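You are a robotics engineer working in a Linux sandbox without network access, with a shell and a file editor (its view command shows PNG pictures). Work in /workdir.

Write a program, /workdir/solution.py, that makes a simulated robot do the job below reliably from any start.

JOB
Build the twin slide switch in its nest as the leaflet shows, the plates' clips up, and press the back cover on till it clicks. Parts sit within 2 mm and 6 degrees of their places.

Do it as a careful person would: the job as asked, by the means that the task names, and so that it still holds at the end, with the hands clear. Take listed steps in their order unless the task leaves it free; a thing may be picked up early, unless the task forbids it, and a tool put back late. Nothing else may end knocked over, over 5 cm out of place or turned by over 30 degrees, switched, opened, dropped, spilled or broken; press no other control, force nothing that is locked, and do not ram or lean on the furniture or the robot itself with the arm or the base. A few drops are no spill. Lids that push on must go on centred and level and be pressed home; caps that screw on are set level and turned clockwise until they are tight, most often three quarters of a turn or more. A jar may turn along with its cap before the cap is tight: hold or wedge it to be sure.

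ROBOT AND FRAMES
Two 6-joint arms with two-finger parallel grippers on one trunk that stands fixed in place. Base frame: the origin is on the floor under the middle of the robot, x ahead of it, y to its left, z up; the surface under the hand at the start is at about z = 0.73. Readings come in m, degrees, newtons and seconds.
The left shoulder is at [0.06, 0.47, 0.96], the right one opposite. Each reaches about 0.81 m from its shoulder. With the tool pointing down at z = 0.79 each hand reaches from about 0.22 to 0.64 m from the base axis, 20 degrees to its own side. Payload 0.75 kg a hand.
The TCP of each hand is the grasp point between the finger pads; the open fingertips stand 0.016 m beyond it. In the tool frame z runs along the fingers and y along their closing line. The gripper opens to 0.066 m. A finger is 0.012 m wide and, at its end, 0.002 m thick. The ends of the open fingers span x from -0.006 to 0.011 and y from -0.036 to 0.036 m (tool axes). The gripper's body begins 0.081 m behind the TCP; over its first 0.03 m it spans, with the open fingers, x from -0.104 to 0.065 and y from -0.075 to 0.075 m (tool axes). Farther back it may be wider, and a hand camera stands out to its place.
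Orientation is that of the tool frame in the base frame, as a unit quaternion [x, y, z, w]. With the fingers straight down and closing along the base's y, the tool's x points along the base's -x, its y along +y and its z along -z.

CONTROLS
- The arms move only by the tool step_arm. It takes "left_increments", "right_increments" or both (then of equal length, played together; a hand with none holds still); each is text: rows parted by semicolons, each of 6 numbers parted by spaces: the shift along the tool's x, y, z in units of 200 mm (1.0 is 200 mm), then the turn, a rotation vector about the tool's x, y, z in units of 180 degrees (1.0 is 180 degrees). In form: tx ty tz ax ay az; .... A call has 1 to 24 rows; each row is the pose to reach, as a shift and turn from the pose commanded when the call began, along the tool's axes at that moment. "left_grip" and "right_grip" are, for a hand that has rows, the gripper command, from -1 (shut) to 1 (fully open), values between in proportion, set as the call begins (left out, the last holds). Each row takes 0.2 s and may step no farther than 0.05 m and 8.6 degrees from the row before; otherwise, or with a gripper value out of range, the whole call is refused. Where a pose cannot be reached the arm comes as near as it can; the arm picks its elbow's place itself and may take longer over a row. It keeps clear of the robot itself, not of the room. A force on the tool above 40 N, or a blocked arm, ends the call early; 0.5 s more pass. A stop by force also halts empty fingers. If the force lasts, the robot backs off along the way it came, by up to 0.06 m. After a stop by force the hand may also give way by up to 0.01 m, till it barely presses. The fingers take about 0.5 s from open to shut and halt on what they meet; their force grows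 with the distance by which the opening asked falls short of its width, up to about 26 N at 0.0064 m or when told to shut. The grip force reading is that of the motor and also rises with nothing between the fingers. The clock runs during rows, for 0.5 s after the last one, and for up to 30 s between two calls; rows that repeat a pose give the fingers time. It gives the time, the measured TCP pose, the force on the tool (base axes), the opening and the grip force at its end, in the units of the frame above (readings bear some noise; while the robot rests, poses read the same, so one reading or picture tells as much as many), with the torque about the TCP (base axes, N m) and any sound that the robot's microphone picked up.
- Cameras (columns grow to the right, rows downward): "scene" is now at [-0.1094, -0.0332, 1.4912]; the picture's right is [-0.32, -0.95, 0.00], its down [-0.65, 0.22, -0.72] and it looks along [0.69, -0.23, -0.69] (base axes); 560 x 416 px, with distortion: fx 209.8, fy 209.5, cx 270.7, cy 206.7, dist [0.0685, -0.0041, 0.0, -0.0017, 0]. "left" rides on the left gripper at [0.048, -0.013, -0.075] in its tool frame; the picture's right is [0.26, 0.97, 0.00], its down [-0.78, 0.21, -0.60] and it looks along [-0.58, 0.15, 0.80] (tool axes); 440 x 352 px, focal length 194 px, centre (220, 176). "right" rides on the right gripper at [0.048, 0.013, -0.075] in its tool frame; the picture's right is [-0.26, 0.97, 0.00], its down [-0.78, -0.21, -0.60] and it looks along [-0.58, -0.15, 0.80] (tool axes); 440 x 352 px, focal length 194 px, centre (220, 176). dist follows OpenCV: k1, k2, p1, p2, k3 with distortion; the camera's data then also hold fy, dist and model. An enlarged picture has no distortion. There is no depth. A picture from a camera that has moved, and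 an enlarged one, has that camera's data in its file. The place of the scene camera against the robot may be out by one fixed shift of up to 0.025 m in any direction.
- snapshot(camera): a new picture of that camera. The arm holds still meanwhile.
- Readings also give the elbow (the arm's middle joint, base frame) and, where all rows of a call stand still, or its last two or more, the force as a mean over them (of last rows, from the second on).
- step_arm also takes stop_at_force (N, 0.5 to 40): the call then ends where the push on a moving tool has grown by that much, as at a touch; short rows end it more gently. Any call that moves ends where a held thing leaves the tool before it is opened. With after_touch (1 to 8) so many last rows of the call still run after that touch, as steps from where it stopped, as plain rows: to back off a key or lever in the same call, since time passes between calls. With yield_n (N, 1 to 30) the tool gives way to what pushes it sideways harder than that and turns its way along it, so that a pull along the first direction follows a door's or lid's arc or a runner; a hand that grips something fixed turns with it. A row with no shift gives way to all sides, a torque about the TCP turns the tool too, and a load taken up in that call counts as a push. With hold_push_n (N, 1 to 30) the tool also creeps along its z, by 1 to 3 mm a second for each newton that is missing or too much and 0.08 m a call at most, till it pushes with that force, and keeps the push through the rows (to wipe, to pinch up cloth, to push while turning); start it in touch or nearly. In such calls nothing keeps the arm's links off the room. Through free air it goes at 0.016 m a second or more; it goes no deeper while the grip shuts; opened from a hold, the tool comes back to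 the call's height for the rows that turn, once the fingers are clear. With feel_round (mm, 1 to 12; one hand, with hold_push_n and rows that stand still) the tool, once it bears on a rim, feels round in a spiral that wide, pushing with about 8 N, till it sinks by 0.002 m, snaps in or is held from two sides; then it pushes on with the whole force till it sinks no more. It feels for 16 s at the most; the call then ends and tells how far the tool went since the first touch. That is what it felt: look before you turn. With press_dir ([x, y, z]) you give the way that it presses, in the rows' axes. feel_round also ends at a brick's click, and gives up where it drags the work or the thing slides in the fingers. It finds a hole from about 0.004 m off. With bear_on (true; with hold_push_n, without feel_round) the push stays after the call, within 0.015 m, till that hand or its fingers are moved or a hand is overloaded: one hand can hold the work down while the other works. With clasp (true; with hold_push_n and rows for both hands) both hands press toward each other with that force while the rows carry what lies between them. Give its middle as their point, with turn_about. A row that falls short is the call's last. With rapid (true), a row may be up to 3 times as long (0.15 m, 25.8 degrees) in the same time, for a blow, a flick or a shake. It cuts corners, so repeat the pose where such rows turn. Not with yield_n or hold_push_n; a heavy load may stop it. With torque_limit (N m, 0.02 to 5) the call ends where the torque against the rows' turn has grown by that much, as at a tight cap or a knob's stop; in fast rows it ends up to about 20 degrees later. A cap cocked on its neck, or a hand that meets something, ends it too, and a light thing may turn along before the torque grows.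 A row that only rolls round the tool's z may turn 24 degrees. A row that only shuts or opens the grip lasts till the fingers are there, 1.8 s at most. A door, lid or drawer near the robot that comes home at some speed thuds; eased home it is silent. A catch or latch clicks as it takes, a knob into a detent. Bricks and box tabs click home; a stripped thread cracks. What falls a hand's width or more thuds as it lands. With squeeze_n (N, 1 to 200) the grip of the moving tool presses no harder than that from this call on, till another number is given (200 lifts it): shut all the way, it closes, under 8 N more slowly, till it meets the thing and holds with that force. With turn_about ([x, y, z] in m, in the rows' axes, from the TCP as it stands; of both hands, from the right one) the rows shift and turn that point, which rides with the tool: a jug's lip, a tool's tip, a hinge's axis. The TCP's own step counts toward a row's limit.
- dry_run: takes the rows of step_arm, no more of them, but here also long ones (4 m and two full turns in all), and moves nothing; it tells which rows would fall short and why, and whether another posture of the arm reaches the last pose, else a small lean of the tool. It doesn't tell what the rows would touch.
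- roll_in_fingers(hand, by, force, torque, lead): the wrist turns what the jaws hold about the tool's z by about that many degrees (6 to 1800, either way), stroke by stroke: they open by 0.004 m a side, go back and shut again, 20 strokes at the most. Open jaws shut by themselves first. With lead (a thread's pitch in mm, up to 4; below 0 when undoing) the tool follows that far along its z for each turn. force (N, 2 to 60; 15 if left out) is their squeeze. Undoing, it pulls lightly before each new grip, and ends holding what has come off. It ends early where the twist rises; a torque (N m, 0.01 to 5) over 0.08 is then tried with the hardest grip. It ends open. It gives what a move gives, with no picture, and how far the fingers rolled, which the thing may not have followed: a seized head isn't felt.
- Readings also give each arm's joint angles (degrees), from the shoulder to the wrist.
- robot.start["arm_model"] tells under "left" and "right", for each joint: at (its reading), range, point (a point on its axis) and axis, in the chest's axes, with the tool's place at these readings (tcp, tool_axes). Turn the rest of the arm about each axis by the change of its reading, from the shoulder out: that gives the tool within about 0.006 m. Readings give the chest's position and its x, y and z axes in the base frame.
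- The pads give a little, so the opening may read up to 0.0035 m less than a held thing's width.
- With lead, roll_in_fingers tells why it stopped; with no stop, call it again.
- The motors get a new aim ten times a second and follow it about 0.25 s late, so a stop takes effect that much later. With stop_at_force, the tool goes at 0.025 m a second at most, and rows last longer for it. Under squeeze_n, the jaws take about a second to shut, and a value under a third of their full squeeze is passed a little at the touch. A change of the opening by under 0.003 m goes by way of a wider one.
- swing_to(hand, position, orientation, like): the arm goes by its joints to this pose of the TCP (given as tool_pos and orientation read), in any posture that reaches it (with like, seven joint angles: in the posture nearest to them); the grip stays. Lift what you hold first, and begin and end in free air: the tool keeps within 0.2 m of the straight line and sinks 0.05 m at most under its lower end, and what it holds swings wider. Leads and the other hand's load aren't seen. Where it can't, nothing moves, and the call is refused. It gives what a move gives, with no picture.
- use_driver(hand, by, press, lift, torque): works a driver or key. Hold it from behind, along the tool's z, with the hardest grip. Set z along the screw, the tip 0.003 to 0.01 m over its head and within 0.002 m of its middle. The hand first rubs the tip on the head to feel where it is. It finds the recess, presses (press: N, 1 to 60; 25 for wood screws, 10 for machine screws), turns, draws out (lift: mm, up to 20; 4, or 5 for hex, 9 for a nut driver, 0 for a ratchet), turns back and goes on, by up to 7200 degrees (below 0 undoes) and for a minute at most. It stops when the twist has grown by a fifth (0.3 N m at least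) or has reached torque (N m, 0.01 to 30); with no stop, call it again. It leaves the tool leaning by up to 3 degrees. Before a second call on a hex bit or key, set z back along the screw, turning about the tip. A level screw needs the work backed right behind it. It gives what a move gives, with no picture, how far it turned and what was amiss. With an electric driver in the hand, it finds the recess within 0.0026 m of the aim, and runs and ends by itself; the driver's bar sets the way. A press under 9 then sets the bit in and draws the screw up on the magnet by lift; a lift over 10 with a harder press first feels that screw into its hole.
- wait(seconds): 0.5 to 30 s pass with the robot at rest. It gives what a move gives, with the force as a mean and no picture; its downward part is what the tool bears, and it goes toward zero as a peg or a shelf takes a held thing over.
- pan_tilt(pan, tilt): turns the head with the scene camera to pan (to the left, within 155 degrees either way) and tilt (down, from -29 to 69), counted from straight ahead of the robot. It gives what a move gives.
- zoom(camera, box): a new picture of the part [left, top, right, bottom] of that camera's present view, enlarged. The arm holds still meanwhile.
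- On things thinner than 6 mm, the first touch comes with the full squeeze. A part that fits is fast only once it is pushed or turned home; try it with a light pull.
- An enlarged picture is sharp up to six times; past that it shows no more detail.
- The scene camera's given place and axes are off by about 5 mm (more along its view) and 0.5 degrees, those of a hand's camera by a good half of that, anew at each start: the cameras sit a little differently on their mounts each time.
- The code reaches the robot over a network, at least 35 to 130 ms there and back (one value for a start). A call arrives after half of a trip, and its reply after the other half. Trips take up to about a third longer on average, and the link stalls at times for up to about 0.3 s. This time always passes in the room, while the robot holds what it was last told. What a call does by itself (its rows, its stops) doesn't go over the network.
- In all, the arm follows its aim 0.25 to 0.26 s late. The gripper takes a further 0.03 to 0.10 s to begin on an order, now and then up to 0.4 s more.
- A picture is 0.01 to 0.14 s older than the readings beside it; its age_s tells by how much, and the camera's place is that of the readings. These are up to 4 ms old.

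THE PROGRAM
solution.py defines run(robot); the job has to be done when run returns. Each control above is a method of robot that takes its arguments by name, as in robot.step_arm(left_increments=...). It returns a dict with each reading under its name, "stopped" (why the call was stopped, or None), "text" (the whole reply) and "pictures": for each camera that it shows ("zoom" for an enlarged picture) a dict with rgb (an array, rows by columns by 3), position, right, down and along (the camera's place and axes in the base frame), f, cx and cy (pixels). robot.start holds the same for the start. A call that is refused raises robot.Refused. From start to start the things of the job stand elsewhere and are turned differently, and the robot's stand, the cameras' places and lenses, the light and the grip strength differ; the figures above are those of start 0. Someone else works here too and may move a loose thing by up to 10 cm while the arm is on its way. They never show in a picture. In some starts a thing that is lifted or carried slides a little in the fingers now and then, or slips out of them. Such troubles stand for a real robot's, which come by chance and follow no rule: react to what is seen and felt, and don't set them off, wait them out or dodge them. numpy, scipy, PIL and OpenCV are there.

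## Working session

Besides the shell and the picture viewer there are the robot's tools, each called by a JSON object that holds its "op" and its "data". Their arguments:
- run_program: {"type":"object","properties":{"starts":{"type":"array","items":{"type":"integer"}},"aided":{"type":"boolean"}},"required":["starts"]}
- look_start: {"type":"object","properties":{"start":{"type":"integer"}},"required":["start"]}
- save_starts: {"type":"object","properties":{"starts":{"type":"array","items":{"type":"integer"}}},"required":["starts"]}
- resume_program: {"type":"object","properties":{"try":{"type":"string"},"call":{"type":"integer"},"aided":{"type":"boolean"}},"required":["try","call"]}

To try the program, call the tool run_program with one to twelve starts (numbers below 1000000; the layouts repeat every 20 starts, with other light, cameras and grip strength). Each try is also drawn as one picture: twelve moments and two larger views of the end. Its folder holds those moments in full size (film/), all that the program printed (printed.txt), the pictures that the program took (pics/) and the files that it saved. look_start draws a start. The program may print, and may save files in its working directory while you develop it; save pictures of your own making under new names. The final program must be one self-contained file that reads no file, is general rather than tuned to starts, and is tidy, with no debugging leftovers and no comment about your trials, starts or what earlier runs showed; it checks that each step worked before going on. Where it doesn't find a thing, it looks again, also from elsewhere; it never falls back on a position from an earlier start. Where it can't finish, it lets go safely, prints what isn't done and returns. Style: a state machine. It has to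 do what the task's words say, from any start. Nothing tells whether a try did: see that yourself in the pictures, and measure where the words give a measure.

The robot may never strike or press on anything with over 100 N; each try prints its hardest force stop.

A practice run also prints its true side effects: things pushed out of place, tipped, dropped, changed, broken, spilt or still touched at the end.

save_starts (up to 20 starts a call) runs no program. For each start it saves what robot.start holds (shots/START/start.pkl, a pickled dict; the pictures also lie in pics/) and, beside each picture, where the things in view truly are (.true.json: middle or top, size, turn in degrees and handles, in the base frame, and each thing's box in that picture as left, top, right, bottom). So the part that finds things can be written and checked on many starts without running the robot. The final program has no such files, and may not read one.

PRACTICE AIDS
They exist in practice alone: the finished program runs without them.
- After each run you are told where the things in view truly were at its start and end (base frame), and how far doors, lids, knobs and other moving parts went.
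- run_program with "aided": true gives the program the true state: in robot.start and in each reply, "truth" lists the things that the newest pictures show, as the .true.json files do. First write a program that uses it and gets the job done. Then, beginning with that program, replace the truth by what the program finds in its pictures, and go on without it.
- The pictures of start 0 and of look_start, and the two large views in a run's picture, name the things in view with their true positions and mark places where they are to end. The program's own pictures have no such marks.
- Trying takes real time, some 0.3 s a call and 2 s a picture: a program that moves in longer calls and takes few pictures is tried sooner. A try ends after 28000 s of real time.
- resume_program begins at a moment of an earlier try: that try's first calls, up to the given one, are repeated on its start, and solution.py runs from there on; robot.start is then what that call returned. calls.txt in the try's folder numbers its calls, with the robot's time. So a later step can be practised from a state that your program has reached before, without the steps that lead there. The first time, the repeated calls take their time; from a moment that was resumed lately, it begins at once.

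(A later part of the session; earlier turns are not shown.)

```bash
cd /workdir && cat src/p6_job.py | tail -n +331
```

```text
            if was_home and force > 8:
                break
        arm.relax()
        arm.rise(15 * MM)
        arm.rise(25 * MM, **arm.grip(Arm.OPEN))
        return self.check_cover

    def finish(self):
        self.use(None)
        print('The switch is built and its cover has clicked home.')

    # states: mishaps

    def recover(self):
        """Gets the hand clear after a step that didn't work, and goes on with the part if it is still held."""
        arm = self.arm
        for each in self.arms:
            each.relax()
        if self.grasp is not None and self.part not in self.bench.loose and self.holds():
            self.tries += 1
            arm.rise(20 * MM)
            return self.carry
        if self.grasp is not None and self.part not in self.bench.loose:
            # The part has slipped out, and is looked for where it should have fallen.
            self.part.pose = self.part.kind.grounded(self.held, self.bench.ground(*self.held[:2, 3]))
            self.bench.loose.append(self.part)
        if self.grasp is not None:
            self.part.mishaps.append(arm.pose)
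            self.bench.fallen.add(self.part.kind)
            self.let_go(12 * MM)
            return self.choose
        if arm and arm.pose[2, 3] < BENCH + 0.1:
            arm.rise(45 * MM)
        if self.steps:
            return self.survey
        return self.finish if self.clicked and self.tries else self.reach

    def give_up(self):
        print('Not done:', *(f'seating the {step.kind.name},' for step in self.steps), 'pressing the cover home.')
        if self.grasp is not None:
            with suppress(Trouble, self.robot.Refused):
                self.arm.rise(self.bench.ground(*self.held[:2, 3]) - self.part.kind.bottom(self.held))
            self.let_go(12 * MM)
        self.use(None)

    # the hands

    def use(self, arm):
        """Makes an arm the working one and parks the other."""
        for other in self.arms:
            if other is not arm:
                self.park(other)
        self.arm = arm
        return arm

    def park(self, arm):
        target = shift(0.22, np.sign(arm.shoulder[1]) * 0.55, 1.0) @ turn(np.pi * Y)
        if norm(arm.pose[:3, 3] - target[:3, 3]) > 0.08:
            arm.glide(Space(self.bench).path(arm, target))

    def holds(self):
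        return -4.5 * MM < self.arm.gap - self.pick.width < 2.5 * MM

    @property
    def held(self):
        return self.arm.pose @ inverse(self.grasp)

    @property
    def standing(self):
        """How much higher the held part is than where it may be let go (mm)."""
        return (self.held[2, 3] - self.seat(self.steps[0].release)[2, 3]) / MM

    @property
    def margin(self):
        """How high the part may seem to stand and still count as in. A part that stops at the same height
        from one try to the next is less and less likely to be on a rim."""
        return self.steps[0].margin + 0.4 * max(self.tries - 1, 0)

    @property
    def clicked(self):
        return any(arm.heard_click for arm in self.arms)

    def let_go(self, room):
        self.arm.jaws(self.pick.width + room)
        self.grasp = None
        self.arm.rise(45 * MM)

    def sink(self):
        self.arm.touch_down((self.standing - self.steps[0].stop) * MM)
        dbg('  FELT', difference(inverse(self.seat(self.steps[0].release)) @ self.held, np.eye(4)) / UNITS)  #DBG

    # the seats

    @property
    def wanted(self):
        return [step.kind for step in self.steps]

    @property
    def base(self):
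        """The nest's pose; once the frame is in, the pose that the nest would have if the frame lay true in it."""
        seated = self.bench.seated
        return above(seated[0].pose, -STEPS[0].height * MM) if seated else self.bench.nest.pose

    @property
    def in_channel(self):
        """Whether the part is a plate that lies in its channel and only has to be moved along it."""
        return self.part.kind is self.steps[0].kind is A_PLATE and self.sits(self.part.pose, 5)

    def along(self, pose):
        """How far along the channels a part lies from their middle."""
        return apply(inverse(self.base), pose[:3, 3])[0]

    def note_slider(self, picture):
        """Maps the slider under the plate: with the plate or, if that rides on a lip, at the end of its travel."""
        slider = self.bench.seated[-2]
        end = lone_lip(picture, self.part.pose, slider.kind.colour) if self.faults < 4 else 0
        place = end * TRAVEL if end else self.along(self.part.pose)
        slider.pose = shift(self.base[:3, 0] * (place - self.along(slider.pose))) @ slider.pose
        self.on_lip, self.slider_offset = bool(end), 0.0

    def seats(self, height):
        """The poses in which the step's part is right, at some height (mm). A plate follows its slider."""
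        step = self.steps[0]
        seat = self.base @ shift(self.slider_offset, step.across * MM, height * MM)
        return [seat] if step.kind is A_PLATE else [seat, seat @ HALF_TURN]

    def seat(self, height):
        return min(self.seats(height), key=lambda pose: angle(pose, self.goal))

    def sits(self, pose, play):
        miss = difference(inverse(self.seat(self.steps[0].height)) @ pose, np.eye(4)) / UNITS
        return np.all(np.abs(miss) < (play, 1.8, 3, 6, 3.3, 4))

    # the hands' cameras

    def around(self, thing):
        """Whatever may hide a thing from the hand's camera."""
        held = [] if self.grasp is None else [(self.part.kind.shape, self.held)]
        return [self.arm.fingers()] + held + self.bench.bodies(thing)

    def spread(self, thing):
        """How far from its place on the map the hand's camera may see a thing (mm, degrees)."""
        return np.hypot(self.arm.spread(thing.centre), thing.slack)

    def leeway(self, thing):
        return min(2.5 * self.spread(thing)[:2].max() + 4, 40) * MM

    def surroundings(self, thing):
        corners = apply(thing.pose, thing.kind.shape.corners.reshape(-1, 3))
        return np.concatenate([corners + 0.7 * self.leeway(thing) * way for way in (X, -X, Y, -Y)])

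    def adopt(self, picture, thing, found, known):
        """Corrects the arm by a sighting of a large thing that lies level, and then the thing by the picture."""
        arm, kind, centre = self.arm, thing.kind, shift(thing.kind.shape.centre)
        if not arm.learn(found.pose @ centre, known @ centre, found.doubt + np.diag((thing.slack * UNITS) ** 2)):
            return False
        seen = arm.pose @ arm.camera @ inverse(picture.pose) @ found.pose
        picture.pose = arm.pose @ arm.camera
        found = fit(picture, kind.shape, kind.colour, seen, thing.slack, self.around(thing), 1.2, known)
        self.bench.move(thing, found.pose)
        return True

    def sight(self, picture, fixture):
        """Finds a fixture in the hand's picture, and makes the arm, the map and the picture agree on it."""
        kind, spread = fixture.kind, self.spread(fixture)
        known = kind.grounded(kind.levelled(fixture.pose), BENCH)
        far = seek(picture, kind.shape, kind.colour, known, self.leeway(fixture), spread, self.around(fixture))
        near = search(picture, kind.shape, kind.colour, [known], 0, 1.5 * spread, self.around(fixture))
        found = near if near.quality + 0.15 / spread[:2].max() > far.quality else far
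        dbg('  fixture', kind.name, 'q %.2f seen %.2f' % near[1:3], 'far %.2f' % far.quality, (far.pose - near.pose)[:3, 3] / MM, 'spread', spread)  #DBG
        if found.quality < (0.45 if spread[:2].max() > 10 else 0.25) or not self.adopt(picture, fixture, found, known):
            self.arm.doubt *= 1.5
            return False
        fixture.slack = np.array([0.7, 0.7, 0.6, 0.3, 0.3, 0.4])
        return True

    def sight_nest(self):
        """Measures the nest, the frame in it and the part in the fingers, all in one picture."""
        arm, bench = self.arm, self.bench
        held = [] if self.grasp is None else apply(self.held, self.part.kind.shape.corners * 1.1)
        for _ in range(3):
            picture = arm.look(np.vstack([self.surroundings(bench.nest), *held]))
            if self.grasp is not None:
                self.measure_grasp(picture, 0.25)
            if self.sight(picture, bench.nest):
                break
            arm.rise(12 * MM)
        else:
            raise Trouble('the hand camera cannot make out the nest')
        if bench.seated and self.steps:
            frame, middle = bench.seated[0], above(bench.nest.pose, STEPS[0].height * MM)
            found = fit(picture, FRAME, 'dark', middle, (0.6, 0.6, 0.05, 0.05, 0.05, 0.8), self.around(frame), 1.3)
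            dbg('  frame q %.2f' % found.quality, difference(inverse(bench.nest.pose) @ found.pose, np.eye(4)) / UNITS)  #DBG
            # Seen aslant, small parts seem to lie a little farther off than they do; their seats are shifted to match.
            slant = (frame.centre - picture.eye) / (picture.eye - frame.centre)[2] * (1, 1, 0)
            correction = shift(0.9 * MM * slant * (self.part.kind is not THE_COVER)) @ found.pose @ inverse(frame.pose)
            for thing in bench.seated if found.quality > 0.3 else ():
                thing.pose = correction @ thing.pose
        return picture

    def look_around(self, spot):
        self.bench.review(self.wanted, self.arm.look(cube(spot, 80 * MM)), self.arm.fingers())

    def forget_part(self):
        self.bench.letdowns.append((self.part.kind, self.part.centre))
        self.bench.loose.remove(self.part)

    def locate(self):
        """Finds the part in the hand's picture, however it lies."""
        arm, bench, part, kind = self.arm, self.bench, self.part, self.part.kind
        fixture = bench.support(part.centre, 8 * MM)
        points = cube(part.centre, 0.7 * (self.leeway(part) + kind.shape.radius))
        picture = arm.look(np.r_[points, self.surroundings(fixture)] if fixture else points)
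        if fixture:
            self.sight(picture, fixture)
        tight = np.hypot(arm.spread(part.centre), (20, 20, 0.7, 0.5, 0.5, 10))
        loose = np.hypot(tight, (0, 0, 2, 4, 4, 0))
        groups = [([part.pose], loose, 0.07)]
        for level, rests in product(bench.levels(part.centre), bench.ways(kind)):
            poses = kind.lying(np.r_[part.centre[:2], level], rests)
            groups += [([pose for pose in poses if lies_flat(pose)], tight, 0),
                       ([pose for pose in poses if not lies_flat(pose)], loose, 0.07)]
        if part.mishaps:
            poses = kind.lying(np.r_[part.centre[:2], bench.ground(*part.centre[:2])], kind.askew)
            groups.append((poses, np.hypot(loose, (0, 0, 6, 8, 8, 0)), 0.07))
        options = []
        for poses, spread, handicap in (group for group in groups if group[0]):
            found = search(picture, kind.shape, kind.colour, poses, self.leeway(part), spread, self.around(part), 4)
            found = self.turned_right(picture, found)
            misfit = min(bench.misfit(kind.shape, found.pose) / (15 * MM), 0.2)
            options.append((found.quality - handicap - misfit, found))
        found = max(options, key=lambda option: option[0])[1]
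        dbg('  located q %.2f' % found.quality, show_pose(found.pose, kind), 'options', ' '.join('%.2f/%.2f' % (s, f.quality) for s, f in options))  #DBG
        if found.quality > self.GOOD:
            part.pose = found.pose
            trace(self, picture)  #DBG
        return found.quality > self.GOOD

    def turned_right(self, picture, found):
        """A sighting of the part, turned over if need be: the outline of a flat part is the same from both faces."""
        kind = self.part.kind
        two_faced = kind is A_PLATE or kind is A_TERMINAL and kind in self.bench.fallen
        if not two_faced or not wrong_face(picture, kind.shape, found.pose):
            return found
        poses = [found.pose @ turn(np.pi * axis, kind.shape.corners[0].mean(0)) for axis in (X, Y)]
        return search(picture, kind.shape, kind.colour, poses, 0, np.ones(6), self.around(self.part))

    def measure_grasp(self, picture, slack):
        """Measures where the part sits in the fingers, between whose pads it may have slid."""
        arm, kind = self.arm, self.part.kind
        if not self.holds():
            raise Trouble(f'the {kind.name} has slipped out of the fingers')
        others = [arm.fingers()] + self.bench.bodies()
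        found = measure_held(picture, kind.shape, kind.colour, self.held, slack, others, arm.pose[:3, :3])
        dbg('  in hand q %.2f' % found.quality, 'moved', difference(inverse(arm.pose) @ found.pose @ shift(kind.shape.centre), inverse(self.grasp) @ shift(kind.shape.centre)) / UNITS, 'gap %.1f' % (arm.gap / MM))  #DBG
        self.grasp = inverse(found.pose) @ arm.pose


def run(robot):
    job = Job(robot)
    job.run(job.prepare)
```

```bash
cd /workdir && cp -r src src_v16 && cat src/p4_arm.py
```

```text
# ---------------------------------------------------------------- the arms

class Trouble(Exception):
    """A step didn't work."""


class Arm:
    """One arm with its soft joints and its hand camera.

    The true joint angles differ from their readings, and the arm's base from its place on the map.
    A Kalman filter learns these biases from every sight of a known thing. Public poses are true poses.
    """
    LIMITS = np.array([[-168, -98, 2, -168, 15, -168], [168, 68.5, 170, 168, 120, 168]]) * DEG
    STIFFNESS = np.array([170, 170, 250, 60, 60, 30])
    MOST_LAG = np.array([0.2, 0.25, 0.5, 0.4, 0.6, 0.5]) * DEG
    REACH = 0.597
    OPEN = 66 * MM
    RUN_UP = 21 * MM

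    def __init__(self, robot, side):
        self.robot, self.side = robot, side
        model = robot.start['arm_model'][side]
        shoulder, elbow, wrist = np.array(model['point'])[[1, 3, 5]]
        self.shoulder = shoulder + robot.start['chest position']
        self.upper, self.lower, self.hand = norm(np.array([elbow - shoulder, wrist - elbow, model['tcp'] - wrist]))
        ahead = (wrist - shoulder) * [1, 1, 0]
        self.bend = np.arctan2((elbow - shoulder) @ ahead / norm(ahead), (elbow - shoulder)[2]) - model['at'][1] * DEG
        self.signs = np.array([-1, 1, 1, -1, 1, -1]) if side == 'left' else np.ones(6)
        self.bias = np.zeros(9)
        self.doubt = np.diag(np.r_[np.array([0.7, 0.6, 0.8, 2, 1.2, 2]) * DEG, np.array([15, 15, 1]) * MM] ** 2)
        self.extra_lag = np.zeros((2, 6))
        self.command = self.aim = self.travel = None
        self.heard_click = False
        self.note(robot.start)
        self.mount = inverse(self.read) @ Picture(robot.start['pictures'][side]).pose
        self.camera, self.best_match = self.mount, 0.4

    # kinematics

    def forward(self, q):
        """The read pose of the tool at these joint angles, and its Jacobian."""
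        links = (shift(self.shoulder), np.eye(4), shift(self.upper * turn(self.bend * Y)[:3, 2]),
                 shift(self.lower * Z), np.eye(4), np.eye(4))
        pose, axes, pivots = np.eye(4), [], []
        for link, axis, value in zip(links, (Z, Y, Y, Z, Y, Z), q):
            pose = pose @ link @ turn(value * axis)
            axes.append(pose[:3, :3] @ axis)
            pivots.append(pose[:3, 3])
        pose = pose @ shift(self.hand * Z)
        return pose, np.c_[np.cross(axes, pose[:3, 3] - pivots), axes].T

    def joints(self, poses):
        """The joint angles for any number of true poses, and the wrist's distance from the shoulder."""
        axes = poses[..., :3, :3]
        wrist = poses[..., :3, 3] - self.bias[6:] - self.hand * axes[..., 2] - self.shoulder
        reach = norm(wrist)
        cosine = (np.minimum(reach, self.REACH + 5 * MM) ** 2 - self.upper ** 2 - self.lower ** 2)
        elbow = np.arccos(np.clip(cosine / (2 * self.upper * self.lower), -1, 1))
        yaw = np.arctan2(wrist[..., 1], wrist[..., 0])
        raised = np.arccos(wrist[..., 2] / reach) - np.arctan2(self.lower * np.sin(elbow),
                                                               self.upper + self.lower * np.cos(elbow))
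        ahead = np.stack([np.cos(yaw), np.sin(yaw), 0 * yaw], -1)
        sin, cos = np.sin(raised + elbow)[..., None], np.cos(raised + elbow)[..., None]
        M = np.stack([ahead * cos - Z * sin, np.cross(Z, ahead), ahead * sin + Z * cos], -2) @ axes
        q = np.stack([yaw, raised - self.bend, elbow + self.bend, np.arctan2(M[..., 1, 2], M[..., 0, 2]),
                      np.arccos(np.clip(M[..., 2, 2], -1, 1)), np.arctan2(M[..., 2, 1], -M[..., 2, 0])], -1)
        return q - self.bias[:6], reach

    def strain(self, poses):
        """How awkward poses are for this arm; infinite where it can't take them."""
        q, reach = self.joints(poses)
        within = np.all((q > self.LIMITS[0]) & (q < self.LIMITS[1]), -1) & (reach < self.REACH) & (reach > 0.27)
        eye = (poses @ self.mount[:, 3])[..., :3] - poses[..., :3, 3]
        lean = np.arccos(np.clip(-poses[..., 2, 2], -1, 1))
        awkward = np.stack([(reach - 0.56) / 0.03, (q[..., 1] / DEG - 62) / 6, (np.abs(q[..., 5]) / DEG - 150) / 20,
                            lean / (35 * DEG), (0.85 - eye[..., 2] / norm(eye)) / 0.3])
        return np.where(within, np.sum(np.maximum(awkward, 0) ** 2, 0), np.inf)

    def true(self, q):
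        return shift(self.bias[6:]) @ self.forward(q + self.bias[:6])[0]

    @property
    def pose(self):
        return self.true(self.q)

    def sway(self, point):
        """How the biases move a point that is seen from the hand, and how they turn the view."""
        rates = self.forward(self.q + self.bias[:6])[1]
        rates[:3] += np.cross(rates[3:].T, point - self.pose[:3, 3]).T
        return np.c_[rates, np.eye(6, 3)]

    def spread(self, point):
        """How far a thing at that point may seem shifted (mm) and turned (degrees) to the hand's camera."""
        rates = self.sway(point)
        return np.sqrt(np.diag(rates @ self.doubt @ rates.T)) / UNITS

    def learn(self, seen, known, doubt):
        """Corrects the biases by a thing that was seen in one pose and is known to have another.
        Tells whether the two agree well enough to be believed."""
        rates, miss = self.sway(seen[:3, 3]), difference(known, seen)
        weight = inverse(rates @ self.doubt @ rates.T + doubt)
        dbg('  learn', self.side, miss / UNITS, 'chi %.0f' % (miss @ weight @ miss), 'sd', np.sqrt(np.diag(doubt)) / UNITS)  #DBG
        if miss @ weight @ miss > 40:
            self.doubt *= 2
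            return False
        gain = self.doubt @ rates.T @ weight
        self.bias += gain @ miss
        self.doubt += np.diag(np.r_[[0.05 * DEG] * 6, [0.2 * MM] * 3] ** 2) - gain @ rates @ self.doubt
        dbg('    bias', self.bias[:6] / DEG, self.bias[6:] / MM)  #DBG
        return True

    # readings and pictures

    def note(self, reply):
        self.heard_click |= any(sound in str(reply.get('heard')) for sound in ('snap', 'click'))
        dbg('  HEARD', reply['heard']) if reply.get('heard') else None  #DBG
        self.gap = reply[f'{self.side}_finger_gap']
        self.read = shift(reply[f'{self.side}_tool_pos'])
        self.read[:3, :3] = Rotation.from_quat(reply[f'{self.side}_orientation']).as_matrix()
        q = np.delete(reply[f'{self.side}_joint angles'], 2) * DEG * self.signs
        pose, jacobian = self.forward(q)
        self.q = q + least_change(jacobian, difference(self.read, pose), 0.03 * MM, 0.04 * DEG, np.full(6, 0.04 * DEG))

    def look(self, points):
        self.note(self.robot.wait(seconds=0.5))
        picture = zoom(self.robot, self.side, self.pose @ self.mount, points)
        picture.pose = self.pose @ self.camera
        return picture

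    def fingers(self):
        return Fingers(self.gap), self.pose

    def calibrate(self):
        """Finds out where the camera sits on its mount, from a picture of the fingers. Tells whether that is sure."""
        fingers = Fingers(self.gap)
        picture = self.look(apply(self.pose, fingers.point[fingers.point[:, 2] > -12 * MM] * [1.3, 1.15, 1.5]))
        steps = np.array(list(product(range(-2, 3), repeat=3))) * (2.5, 2.5, 5) * MM @ picture.pose[:3, :3].T
        pose, spread = self.pose, (4, 4, 4, 0.25, 0.25, 0.25)
        found = max((fit(picture, fingers, 'dark', shift(step) @ pose, spread, (), 4, pose) for step in steps),
                    key=QUALITY)
        if found.quality > self.best_match:
            self.camera, self.best_match = inverse(found.pose) @ picture.pose, found.quality
        return found.quality > 0.72

    # moves

    def lag(self, q, way):
        """How far the command must lie beyond the joints to move them each way (-1, 1) or to hold them (0)."""
        lever = self.forward(q)[1][2]
        upper, lower = np.sin(q[1] + self.bend), np.sin(q[1] + q[2])
        sag = np.array([0, -0.68 - 1.14 * upper, 0.31 - 0.76 * lower, 1.75 * lever[3], 1.55 * lever[4], 0])
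        friction = np.array([0.15, 0.75 + 0.6 * upper, 0.35, 0.15, 0.25, 0.13])
        return (sag + way * friction) * DEG + ((1 - way) * self.extra_lag[0] + (1 + way) * self.extra_lag[1]) / 2

    def swing(self, q):
        pose = self.forward(q)[0]
        reply = self.robot.swing_to(hand=self.side, position=pose[:3, 3].tolist(),
                                    orientation=Rotation.from_matrix(pose[:3, :3]).as_quat().tolist(),
                                    like=np.insert(q * self.signs / DEG, 2, 0).tolist())
        self.command = pose
        self.check(reply)

    def check(self, reply):
        self.note(reply)
        if reply['stopped']:
            dbg('  STOPPED', reply['stopped'])  #DBG
            raise Trouble(f'the {self.side} arm was held up')

    def relax(self):
        """Commands the joints to stay where they are, so that they neither creep nor press."""
        self.swing(self.q + self.lag(self.q, 0))

    def play(self, commands, **options):
        """Sends commanded poses as rows of step_arm."""
        rows = []
        for before, after in zip([self.command] + commands, commands):
            count = 1 + int(max(norm(after[:3, 3] - before[:3, 3]) / 0.045, angle(after, before) / (8.3 * DEG)))
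            rows += [blend(before, after, (k + 1) / count) for k in range(count)]
        for first in range(0, len(rows), 24):
            steps = [inverse(self.command) @ row for row in rows[first:first + 24]]
            text = '; '.join(' '.join(f'{v:.7f}' for v in np.r_[T[:3, 3] / 0.2, rotvec(T) / np.pi]) for T in steps)
            reply = self.robot.step_arm(**{f'{self.side}_increments': text}, **options)
            self.command = self.command @ steps[-1]
            self.check(reply)

    def glide(self, path, **options):
        """Follows true poses with the joints' friction taken up, and comes to rest at the last."""
        joints = self.joints(np.array(path))[0]
        ways = np.clip(np.diff(np.r_[[self.q], joints], axis=0) / (0.03 * DEG), -1, 1)
        stops = [(self.q, ways[0]), *zip(joints, ways), *[(joints[-1], ways[-1])] * 2, (joints[-1], 0)]
        self.play([self.forward(q + self.lag(q, way))[0] for q, way in stops], **options)

    def line(self, target, step=8 * MM, **options):
        start = self.pose
        count = 1 + int(max(norm(target[:3, 3] - start[:3, 3]) / step, angle(target, start) / (4 * DEG)))
        self.glide([blend(start, target, (k + 1) / count) for k in range(count)], **options)

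    def rise(self, height, **options):
        self.line(shift(height * Z) @ self.pose, **options)

    def lower_to(self, target, learn=0.0):
        """Comes straight down onto a nearby pose, as exactly as the arm can.

        A joint only keeps a steady lag behind its command while it turns, so all six are kept turning,
        the quick wrist joints as little as that allows. In free air, a share of the miss can be learnt.
        """
        self.aim = self.joints(target)[0]
        rates = self.forward(self.aim)[1]
        travels = DEG * np.array([(yaw, 0, elbow, 0, 0, 0)
                                  for yaw in (-0.4, -0.25, 0.25, 0.4) for elbow in np.arange(-4, -1.1, 0.2)])
        travels[:, [1, 3, 4]] = np.linalg.solve(rates[:3, [1, 3, 4]], (-self.RUN_UP * Z - travels @ rates[:3].T).T).T
        wrist = np.abs(travels[:, 3:5]) / DEG
        costs = norm(wrist) + 4 * np.maximum(0.7 - wrist, 0).sum(1) - 0.1 * travels[:, 2] / DEG
        travel = self.travel = travels[costs.argmin()]
        roll = rates[5] @ travel / -rates[5, 5]
        travel[5] = np.copysign(max(abs(roll), 0.6 * DEG), roll)
        way = np.sign(travel)
        self.swing(self.aim - travel + self.lag(self.aim, -way))
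        self.swing(self.aim + self.lag(self.aim, way))
        if learn:
            dbg('  swing end', difference(self.pose, target) / UNITS)  #DBG
            self.note(self.robot.wait(seconds=0.5))
            if self.pose[2, 3] < target[2, 3] + 3 * MM:
                self.extra_lag += learn * np.array([way < 0, way > 0]) * (self.aim - self.q)
                self.extra_lag = np.clip(self.extra_lag, -self.MOST_LAG, self.MOST_LAG)
        dbg('  lower_to miss', difference(self.pose, target) / UNITS, 'q', np.round(self.q / DEG), 'travel', travel / DEG)  #DBG

    def touch_down(self, depth):
        """Carries the last descent on in small steps, till the tool has sunk by that depth or is held up."""
        floor = self.pose[2, 3] - depth
        while self.pose[2, 3] > floor:
            before = self.read[2, 3]
            self.aim = self.aim + self.travel * 3 * MM / self.RUN_UP
            self.swing(self.aim + self.lag(self.aim, np.sign(self.travel)))
            dbg('  sink miss', difference(self.read, self.forward(self.aim)[0]) / UNITS)  #DBG
            if self.read[2, 3] > max(before - 1.2 * MM, self.forward(self.aim)[0][2, 3] + 6.5 * MM):
                break

    def bearing(self, q, force):
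        """The joint command with which a tool that is held up at q pushes straight down with about that force."""
        torques = self.forward(q)[1][2] * -force
        return q + self.lag(q, np.clip(2 * torques, -1, 1)) + torques / self.STIFFNESS

    def press(self, q, force):
        self.play([self.forward(self.bearing(q, force))[0]] * 3)

    def rub(self, middle, moves, force):
        """Bears down lightly while the wrist leads the tool through moves (x, y, twist) about a pose."""
        q = self.joints(middle)[0]
        turns = np.linalg.solve(self.forward(q)[1][[0, 1, 5], 3:], np.transpose(moves)).T
        self.play([self.forward(self.bearing(q, force) + np.r_[0, 0, 0, wrist])[0] for wrist in turns])
        self.aim = self.q

    def circle(self, middle, radius):
        """Rubs once round a pose, so that a part on a rim slips in."""
        phase = np.arange(11) * np.pi / 4 + radius / MM * 4
        self.rub(middle, np.c_[radius * np.cos(phase), radius * np.sin(phase), 0.8 * DEG * np.sin(1.7 * phase)], 1.5)

    def sweep(self, middle, way, lead, width, force):
        """Rubs to and fro along a line in ever shorter strokes. In spite of friction, they end at the lead."""
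        rows = np.arange(1, 23 if width < 5 * MM else 47)
        strokes = np.minimum(1.2 * (1 - rows / rows[-1]), 1) * width * np.sin(rows * np.pi / 4)
        self.rub(middle, np.outer(lead + np.r_[strokes, 0, 0], way * (1, 1, 0)), force)

    def nudge(self, middle, way, miss, width, force):
        """Works the tool along a line by short sweeps, till the miss (a function) is made up."""
        lead = 0.0
        for attempt in range(8):
            dbg('  CENTRE off %.1f' % (miss() / MM))  #DBG
            if abs(miss()) < (0.3 + 0.04 * attempt) * MM:
                break
            lead -= 0.5 * np.clip(miss(), -1.5 * MM, 1.5 * MM)
            self.sweep(middle, way, lead, width, force)

    def jaws(self, gap):
        """Opens or shuts the fingers where the tool stands."""
        self.play([self.command], **self.grip(gap))

    def grip(self, gap):
        return {f'{self.side}_grip': float(np.clip(2 * gap / self.OPEN - 1, -1, 1))}


def least_change(jacobian, miss, shift_slack, turn_slack, freedom):
    """The joint change that makes up a miss of the tool, by weighted least squares."""
    rates, slack = jacobian * freedom, np.repeat([shift_slack, turn_slack], 3)
    return freedom * (rates.T @ np.linalg.solve(rates @ rates.T + np.diag(slack ** 2), miss))
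```

{"op": "run_program", "data": {"starts": [122609,124000,124101,124202,124304,124405,124506,124607,124711,124812,124916,125018], "aided": true}}

```text
start 122609: the program ran to its end; ended at 771 s after 432 calls; force stops 0; side effects: none; picture: runs/046_start122609/film.png
truly, at the start (base frame, m): slide switch frame middle [0.376, 0.111, 0.74], turned -35.0 degrees; green slider middle [0.605, 0.135, 0.742], turned 59.0 degrees; red slider middle [0.417, 0.286, 0.742], turned 38.0 degrees; staked switch plate middle [0.487, -0.057, 0.738], turned -87.0 degrees; terminal block middle [0.582, -0.1, 0.739], turned 24.0 degrees; staked switch plate middle [0.519, -0.055, 0.746], turned -90.0 degrees; terminal block middle [0.355, -0.005, 0.739], turned 138.0 degrees; back cover middle [0.379, -0.096, 0.742], turned -151.0 degrees; nest insert middle [0.465, -0.345, 0.737], turned -94.0 degrees; guide pillar middle [0.65, -0.29, 0.78], turned -90.0 degrees
truly, at the end (base frame, m): slide switch frame middle [0.49, 0.07, 0.756], turned 91.0 degrees; green slider middle [0.472, 0.07, 0.748], turned -89.0 degrees; red slider middle [0.508, 0.071, 0.748], turned 90.0 degrees; terminal block middle [0.473, 0.07, 0.772], turned 90.0 degrees; terminal block middle [0.508, 0.07, 0.772], turned 91.0 degrees; back cover middle [0.49, 0.07, 0.763], turned -89.0 degrees; die spring middle [0.46, -0.645, 0.752], turned -90.0 degrees; die spring middle [0.46, -0.71, 0.752], turned -90.0 degrees; nest insert middle [0.465, -0.345, 0.737], turned -94.0 degrees
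The switch is built and its cover has clicked home.

start 124000: the program ran to its end; ended at 815 s after 450 calls; force stops 0; side effects: none; picture: runs/046_start124000/film.png
truly, at the start (base frame, m): slide switch frame middle [0.368, 0.173, 0.74], turned 2.0 degrees; green slider middle [0.574, 0.242, 0.738], turned -120.0 degrees; red slider middle [0.54, 0.102, 0.742], turned 35.0 degrees; staked switch plate middle [0.484, -0.096, 0.742], turned -77.0 degrees; terminal block middle [0.473, 0.142, 0.739], turned -177.0 degrees; staked switch plate middle [0.519, -0.105, 0.746], turned -90.0 degrees; terminal block middle [0.592, -0.293, 0.739], turned 67.0 degrees; back cover middle [0.3, -0.075, 0.742], turned -18.0 degrees
truly, at the end (base frame, m): slide switch frame middle [0.49, 0.02, 0.756], turned -90.0 degrees; green slider middle [0.472, 0.02, 0.748], turned -90.0 degrees; red slider middle [0.508, 0.02, 0.748], turned -90.0 degrees; staked switch plate middle [0.472, 0.02, 0.76], turned -90.0 degrees; terminal block middle [0.508, 0.019, 0.772], turned 90.0 degrees; staked switch plate middle [0.507, 0.02, 0.76], turned -90.0 degrees; terminal block middle [0.472, 0.02, 0.772], turned 90.0 degrees; back cover middle [0.49, 0.02, 0.763], turned 90.0 degrees; die spring middle [0.46, -0.695, 0.752], turned -90.0 degrees; nest insert middle [0.465, -0.395, 0.737], turned -94.0 degrees; die spring middle [0.46, -0.76, 0.752], turned -90.0 degrees
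the switch plate does not sit right yet
The switch is built and its cover has clicked home.

start 124101: the program ran to its end; ended at 697 s after 436 calls; force stops 0; side effects: none; picture: runs/046_start124101/film.png
truly, at the start (base frame, m): slide switch frame middle [0.346, 0.13, 0.74], turned 150.0 degrees; green slider middle [0.552, 0.124, 0.742], turned 116.0 degrees; red slider middle [0.563, 0.062, 0.742], turned 144.0 degrees; staked switch plate middle [0.471, -0.005, 0.746], turned -90.0 degrees; terminal block middle [0.407, -0.139, 0.739], turned 132.0 degrees; staked switch plate middle [0.509, -0.01, 0.743], turned -91.0 degrees; terminal block middle [0.401, 0.051, 0.739], turned -10.0 degrees; back cover middle [0.527, -0.147, 0.742], turned -122.0 degrees; leaflet middle [0.711, 0.147, 0.863], turned -96.0 degrees; nest insert middle [0.465, -0.295, 0.737], turned -94.0 degrees
truly, at the end (base frame, m): slide switch frame middle [0.49, 0.12, 0.756], turned 90.0 degrees; green slider middle [0.472, 0.12, 0.748], turned 90.0 degrees; staked switch plate middle [0.508, 0.12, 0.76], turned -90.0 degrees; terminal block middle [0.473, 0.12, 0.772], turned 90.0 degrees; terminal block middle [0.508, 0.119, 0.772], turned -90.0 degrees; back cover middle [0.49, 0.12, 0.763], turned -90.0 degrees; die spring middle [0.46, -0.595, 0.752], turned -90.0 degrees; die spring middle [0.46, -0.66, 0.752], turned -90.0 degrees
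The switch is built and its cover has clicked home.

start 124202: the program ran to its end; ended at 702 s after 418 calls; force stops 0; side effects: none; picture: runs/046_start124202/film.png
truly, at the start (base frame, m): slide switch frame middle [0.31, -0.069, 0.74], turned 56.0 degrees; green slider middle [0.596, 0.107, 0.742], turned -168.0 degrees; red slider middle [0.436, 0.152, 0.742], turned -10.0 degrees; staked switch plate middle [0.483, -0.118, 0.742], turned -101.0 degrees; terminal block middle [0.414, 0.083, 0.739], turned 94.0 degrees; staked switch plate middle [0.518, -0.118, 0.746], turned -92.0 degrees; terminal block middle [0.594, -0.1, 0.739], turned -172.0 degrees; back cover middle [0.546, -0.371, 0.742], turned 16.0 degrees
truly, at the end (base frame, m): slide switch frame middle [0.49, 0.02, 0.756], turned 90.0 degrees; green slider middle [0.472, 0.021, 0.748], turned 90.0 degrees; red slider middle [0.508, 0.02, 0.748], turned -90.0 degrees; staked switch plate middle [0.472, 0.021, 0.76], turned -90.0 degrees; terminal block middle [0.507, 0.02, 0.772], turned 90.0 degrees; staked switch plate middle [0.508, 0.02, 0.76], turned -90.0 degrees; terminal block middle [0.472, 0.02, 0.772], turned -90.0 degrees; back cover middle [0.49, 0.02, 0.763], turned 90.0 degrees; die spring middle [0.46, -0.695, 0.752], turned -90.0 degrees; nest insert middle [0.465, -0.395, 0.737], turned -94.0 degrees; die spring middle [0.46, -0.76, 0.752], turned -90.0 degrees
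The switch is built and its cover has clicked home.

start 124304: the program ran to its end; ended at 681 s after 408 calls; force stops 0; side effects: none; picture: runs/046_start124304/film.png
truly, at the start (base frame, m): slide switch frame middle [0.384, -0.095, 0.74], turned 30.0 degrees; green slider middle [0.415, 0.011, 0.742], turned -104.0 degrees; red slider middle [0.554, -0.111, 0.742], turned 22.0 degrees; staked switch plate middle [0.471, -0.205, 0.746], turned -90.0 degrees; terminal block middle [0.618, -0.194, 0.739], turned -88.0 degrees; staked switch plate middle [0.519, -0.205, 0.746], turned -90.0 degrees; terminal block middle [0.379, -0.21, 0.739], turned -109.0 degrees; back cover middle [0.484, -0.356, 0.742], turned -154.0 degrees; nest insert middle [0.465, -0.495, 0.737], turned -94.0 degrees; guide pillar middle [0.65, -0.44, 0.78], turned -90.0 degrees; guide pillar middle [0.65, -0.48, 0.78], turned -90.0 degrees; staking punch middle [0.65, -0.52, 0.758], turned -90.0 degrees; staking punch middle [0.65, -0.56, 0.758], turned -90.0 degrees
truly, at the end (base frame, m): slide switch frame middle [0.49, -0.08, 0.756], turned -90.0 degrees; green slider middle [0.472, -0.08, 0.748], turned -90.0 degrees; staked switch plate middle [0.472, -0.081, 0.76], turned -90.0 degrees; terminal block middle [0.472, -0.08, 0.772], turned -90.0 degrees; terminal block middle [0.508, -0.079, 0.772], turned -90.0 degrees; back cover middle [0.49, -0.08, 0.763], turned 90.0 degrees; nest insert middle [0.465, -0.495, 0.737], turned -94.0 degrees; die spring middle [0.46, -0.795, 0.752], turned -90.0 degrees
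the switch plate does not sit right yet
the switch plate does not sit right yet
The switch is built and its cover has clicked home.

start 124405: the program ran to its end; ended at 863 s after 464 calls; force stops 0; side effects: none; picture: runs/046_start124405/film.png
truly, at the start (base frame, m): slide switch frame middle [0.257, 0.137, 0.74], turned -173.0 degrees; green slider middle [0.459, 0.322, 0.742], turned 149.0 degrees; red slider middle [0.557, -0.015, 0.742], turned -12.0 degrees; staked switch plate middle [0.472, -0.111, 0.746], turned -86.0 degrees; terminal block middle [0.351, 0.013, 0.739], turned -102.0 degrees; staked switch plate middle [0.519, -0.105, 0.746], turned -90.0 degrees; terminal block middle [0.326, -0.114, 0.739], turned -81.0 degrees; back cover middle [0.542, -0.221, 0.742], turned 134.0 degrees; nest insert middle [0.465, -0.395, 0.737], turned -94.0 degrees; guide pillar middle [0.65, -0.34, 0.78], turned -90.0 degrees
truly, at the end (base frame, m): slide switch frame middle [0.489, 0.02, 0.756], turned -90.0 degrees; green slider middle [0.471, 0.019, 0.748], turned -90.0 degrees; staked switch plate middle [0.471, 0.02, 0.76], turned -90.0 degrees; terminal block middle [0.508, 0.019, 0.772], turned -90.0 degrees; terminal block middle [0.471, 0.019, 0.772], turned -90.0 degrees; back cover middle [0.489, 0.02, 0.763], turned -90.0 degrees; die spring middle [0.46, -0.695, 0.752], turned -90.0 degrees; nest insert middle [0.465, -0.395, 0.737], turned -94.0 degrees; die spring middle [0.46, -0.76, 0.752], turned -90.0 degrees
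the switch plate does not sit right yet
The switch is built and its cover has clicked home.

start 124506: the program ran to its end; ended at 967 s after 561 calls; force stops 0; side effects: none; picture: runs/046_start124506/film.png
truly, at the start (base frame, m): slide switch frame middle [0.379, -0.151, 0.74], turned 7.0 degrees; green slider middle [0.486, 0.077, 0.745], turned -30.0 degrees; red slider middle [0.554, 0.188, 0.742], turned 102.0 degrees; staked switch plate middle [0.481, -0.049, 0.743], turned -83.0 degrees; terminal block middle [0.365, -0.244, 0.739], turned -30.0 degrees; staked switch plate middle [0.518, -0.046, 0.746], turned -92.0 degrees; terminal block middle [0.363, 0.069, 0.739], turned 139.0 degrees; back cover middle [0.502, -0.206, 0.742], turned -103.0 degrees; nest insert middle [0.465, -0.345, 0.737], turned -94.0 degrees; leaflet middle [0.781, 0.106, 0.863], turned -102.0 degrees; guide pillar middle [0.65, -0.29, 0.78], turned -90.0 degrees
truly, at the end (base frame, m): slide switch frame middle [0.49, 0.07, 0.756], turned 90.0 degrees; red slider middle [0.508, 0.07, 0.748], turned 90.0 degrees; staked switch plate middle [0.472, 0.07, 0.76], turned -89.0 degrees; terminal block middle [0.471, 0.07, 0.772], turned 90.0 degrees; terminal block middle [0.507, 0.07, 0.772], turned -90.0 degrees; back cover middle [0.49, 0.07, 0.763], turned -90.0 degrees; die spring middle [0.46, -0.645, 0.752], turned -90.0 degrees; die spring middle [0.46, -0.71, 0.752], turned -90.0 degrees; nest insert middle [0.465, -0.345, 0.737], turned -94.0 degrees; punch plate middle [0.56, -0.685, 0.743], turned -87.0 degrees
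the switch plate does not sit right yet
the switch plate does not sit right yet
the switch plate does not sit right yet
The switch is built and its cover has clicked home.

start 124607: the program ran to its end; ended at 929 s after 539 calls; force stops 0; side effects: none; picture: runs/046_start124607/film.png
truly, at the start (base frame, m): slide switch frame middle [0.484, 0.238, 0.74], turned -74.0 degrees; green slider middle [0.55, 0.421, 0.742], turned -25.0 degrees; red slider middle [0.395, 0.088, 0.742], turned 46.0 degrees; terminal block middle [0.584, -0.123, 0.739], turned 17.0 degrees; staked switch plate middle [0.519, -0.005, 0.746], turned -90.0 degrees; terminal block middle [0.481, -0.233, 0.739], turned 180.0 degrees; back cover middle [0.294, 0.056, 0.742], turned -139.0 degrees; nest insert middle [0.465, -0.295, 0.737], turned -94.0 degrees; guide pillar middle [0.65, -0.24, 0.78], turned -90.0 degrees; guide pillar middle [0.65, -0.28, 0.78], turned -90.0 degrees; staking punch middle [0.65, -0.32, 0.758], turned -90.0 degrees
truly, at the end (base frame, m): slide switch frame middle [0.49, 0.12, 0.756], turned 90.0 degrees; green slider middle [0.472, 0.119, 0.748], turned 90.0 degrees; red slider middle [0.509, 0.119, 0.748], turned -90.0 degrees; terminal block middle [0.473, 0.119, 0.772], turned -90.0 degrees; terminal block middle [0.508, 0.119, 0.772], turned -90.0 degrees; back cover middle [0.49, 0.12, 0.763], turned -90.0 degrees; die spring middle [0.46, -0.595, 0.752], turned -90.0 degrees; die spring middle [0.46, -0.66, 0.752], turned -90.0 degrees; nest insert middle [0.465, -0.295, 0.737], turned -94.0 degrees
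the left arm was held up
the switch plate does not sit right yet
The switch is built and its cover has clicked home.

start 124711: the program ran to its end; ended at 669 s after 385 calls; force stops 0; side effects: none; picture: runs/046_start124711/film.png
truly, at the start (base frame, m): slide switch frame middle [0.605, 0.277, 0.74], turned 93.0 degrees; green slider middle [0.466, 0.36, 0.742], turned 162.0 degrees; red slider middle [0.423, 0.305, 0.742], turned -78.0 degrees; staked switch plate middle [0.483, 0.083, 0.743], turned -99.0 degrees; terminal block middle [0.542, -0.146, 0.739], turned -124.0 degrees; staked switch plate middle [0.519, 0.095, 0.746], turned -90.0 degrees; terminal block middle [0.576, 0.13, 0.739], turned -85.0 degrees; back cover middle [0.386, 0.135, 0.742], turned 35.0 degrees; nest insert middle [0.465, -0.195, 0.737], turned -94.0 degrees; guide pillar middle [0.65, -0.14, 0.78], turned -90.0 degrees; guide pillar middle [0.65, -0.18, 0.78], turned -90.0 degrees; staking punch middle [0.65, -0.22, 0.758], turned -90.0 degrees; staking punch middle [0.65, -0.26, 0.758], turned -90.0 degrees
truly, at the end (base frame, m): slide switch frame middle [0.491, 0.22, 0.756], turned -90.0 degrees; green slider middle [0.472, 0.219, 0.748], turned 90.0 degrees; red slider middle [0.508, 0.22, 0.748], turned 90.0 degrees; terminal block middle [0.473, 0.219, 0.772], turned -90.0 degrees; terminal block middle [0.508, 0.219, 0.772], turned -90.0 degrees; back cover middle [0.491, 0.22, 0.763], turned 90.0 degrees; die spring middle [0.46, -0.56, 0.752], turned -90.0 degrees; die spring middle [0.46, -0.495, 0.752], turned -90.0 degrees; punch plate middle [0.56, -0.535, 0.743], turned -87.0 degrees
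The switch is built and its cover has clicked home.

start 124812: the program ran to its end; ended at 740 s after 436 calls; force stops 0; side effects: none; picture: runs/046_start124812/film.png
truly, at the start (base frame, m): slide switch frame middle [0.378, 0.022, 0.74], turned 101.0 degrees; green slider middle [0.477, 0.228, 0.742], turned -149.0 degrees; red slider middle [0.464, -0.145, 0.742], turned 58.0 degrees; staked switch plate middle [0.471, -0.205, 0.746], turned -90.0 degrees; terminal block middle [0.474, -0.349, 0.739], turned 18.0 degrees; staked switch plate middle [0.503, -0.201, 0.738], turned -89.0 degrees; terminal block middle [0.405, -0.293, 0.739], turned 35.0 degrees; back cover middle [0.294, -0.35, 0.742], turned -66.0 degrees; nest insert middle [0.465, -0.495, 0.737], turned -94.0 degrees; guide pillar middle [0.65, -0.44, 0.78], turned -90.0 degrees; guide pillar middle [0.65, -0.48, 0.78], turned -90.0 degrees; staking punch middle [0.65, -0.52, 0.758], turned -90.0 degrees; staking punch middle [0.65, -0.56, 0.758], turned -90.0 degrees
truly, at the end (base frame, m): slide switch frame middle [0.49, -0.081, 0.756], turned 90.0 degrees; green slider middle [0.471, -0.081, 0.748], turned -90.0 degrees; red slider middle [0.508, -0.081, 0.748], turned -90.0 degrees; staked switch plate middle [0.508, -0.081, 0.76], turned -90.0 degrees; terminal block middle [0.508, -0.081, 0.772], turned -90.0 degrees; terminal block middle [0.472, -0.08, 0.772], turned -90.0 degrees; back cover middle [0.49, -0.081, 0.763], turned 90.0 degrees; nest insert middle [0.465, -0.495, 0.737], turned -94.0 degrees; die spring middle [0.46, -0.795, 0.752], turned -90.0 degrees
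the switch plate does not sit right yet
The switch is built and its cover has clicked home.

start 124916: the program ran to its end; ended at 723 s after 426 calls; force stops 0; side effects: none; picture: runs/046_start124916/film.png
truly, at the start (base frame, m): slide switch frame middle [0.448, 0.277, 0.74], turned 127.0 degrees; green slider middle [0.567, -0.134, 0.742], turned -137.0 degrees; red slider middle [0.361, -0.155, 0.742], turned 5.0 degrees; staked switch plate middle [0.471, -0.205, 0.746], turned -90.0 degrees; terminal block middle [0.574, 0.026, 0.739], turned 110.0 degrees; staked switch plate middle [0.506, -0.195, 0.738], turned -93.0 degrees; terminal block middle [0.573, -0.319, 0.739], turned 86.0 degrees; back cover middle [0.302, -0.41, 0.742], turned -122.0 degrees; nest insert middle [0.465, -0.495, 0.737], turned -94.0 degrees; leaflet middle [0.732, -0.139, 0.863], turned -95.0 degrees; guide pillar middle [0.65, -0.44, 0.78], turned -90.0 degrees
truly, at the end (base frame, m): slide switch frame middle [0.49, -0.08, 0.756], turned -90.0 degrees; red slider middle [0.508, -0.08, 0.748], turned -90.0 degrees; staked switch plate middle [0.508, -0.08, 0.76], turned -90.0 degrees; terminal block middle [0.472, -0.079, 0.772], turned 90.0 degrees; terminal block middle [0.508, -0.08, 0.772], turned 90.0 degrees; back cover middle [0.49, -0.08, 0.763], turned 90.0 degrees; nest insert middle [0.465, -0.495, 0.737], turned -94.0 degrees; die spring middle [0.46, -0.795, 0.752], turned -90.0 degrees
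the switch plate does not sit right yet
The switch is built and its cover has clicked home.

start 125018: the program ran to its end; ended at 762 s after 448 calls; force stops 0; side effects: none; picture: runs/046_start125018/film.png
truly, at the start (base frame, m): slide switch frame middle [0.333, 0.112, 0.74], turned -149.0 degrees; green slider middle [0.511, 0.151, 0.738], turned -176.0 degrees; red slider middle [0.417, 0.084, 0.742], turned -136.0 degrees; staked switch plate middle [0.472, -0.055, 0.746], turned -85.0 degrees; terminal block middle [0.411, -0.001, 0.739], turned -121.0 degrees; staked switch plate middle [0.519, -0.055, 0.746], turned -90.0 degrees; terminal block middle [0.416, -0.131, 0.739], turned -93.0 degrees; back cover middle [0.562, -0.219, 0.742], turned -170.0 degrees; nest insert middle [0.465, -0.345, 0.737], turned -94.0 degrees; leaflet middle [0.693, 0.18, 0.863], turned -93.0 degrees; guide pillar middle [0.65, -0.29, 0.78], turned -90.0 degrees; guide pillar middle [0.65, -0.33, 0.78], turned -90.0 degrees
truly, at the end (base frame, m): slide switch frame middle [0.49, 0.069, 0.756], turned 90.0 degrees; green slider middle [0.472, 0.07, 0.748], turned -90.0 degrees; red slider middle [0.509, 0.068, 0.748], turned -90.0 degrees; terminal block middle [0.508, 0.069, 0.772], turned -90.0 degrees; terminal block middle [0.473, 0.07, 0.772], turned -90.0 degrees; back cover middle [0.49, 0.069, 0.763], turned -90.0 degrees; die spring middle [0.46, -0.645, 0.752], turned -90.0 degrees; die spring middle [0.46, -0.71, 0.752], turned -90.0 degrees; nest insert middle [0.465, -0.345, 0.737], turned -94.0 degrees
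The switch is built and its cover has clicked home.
```

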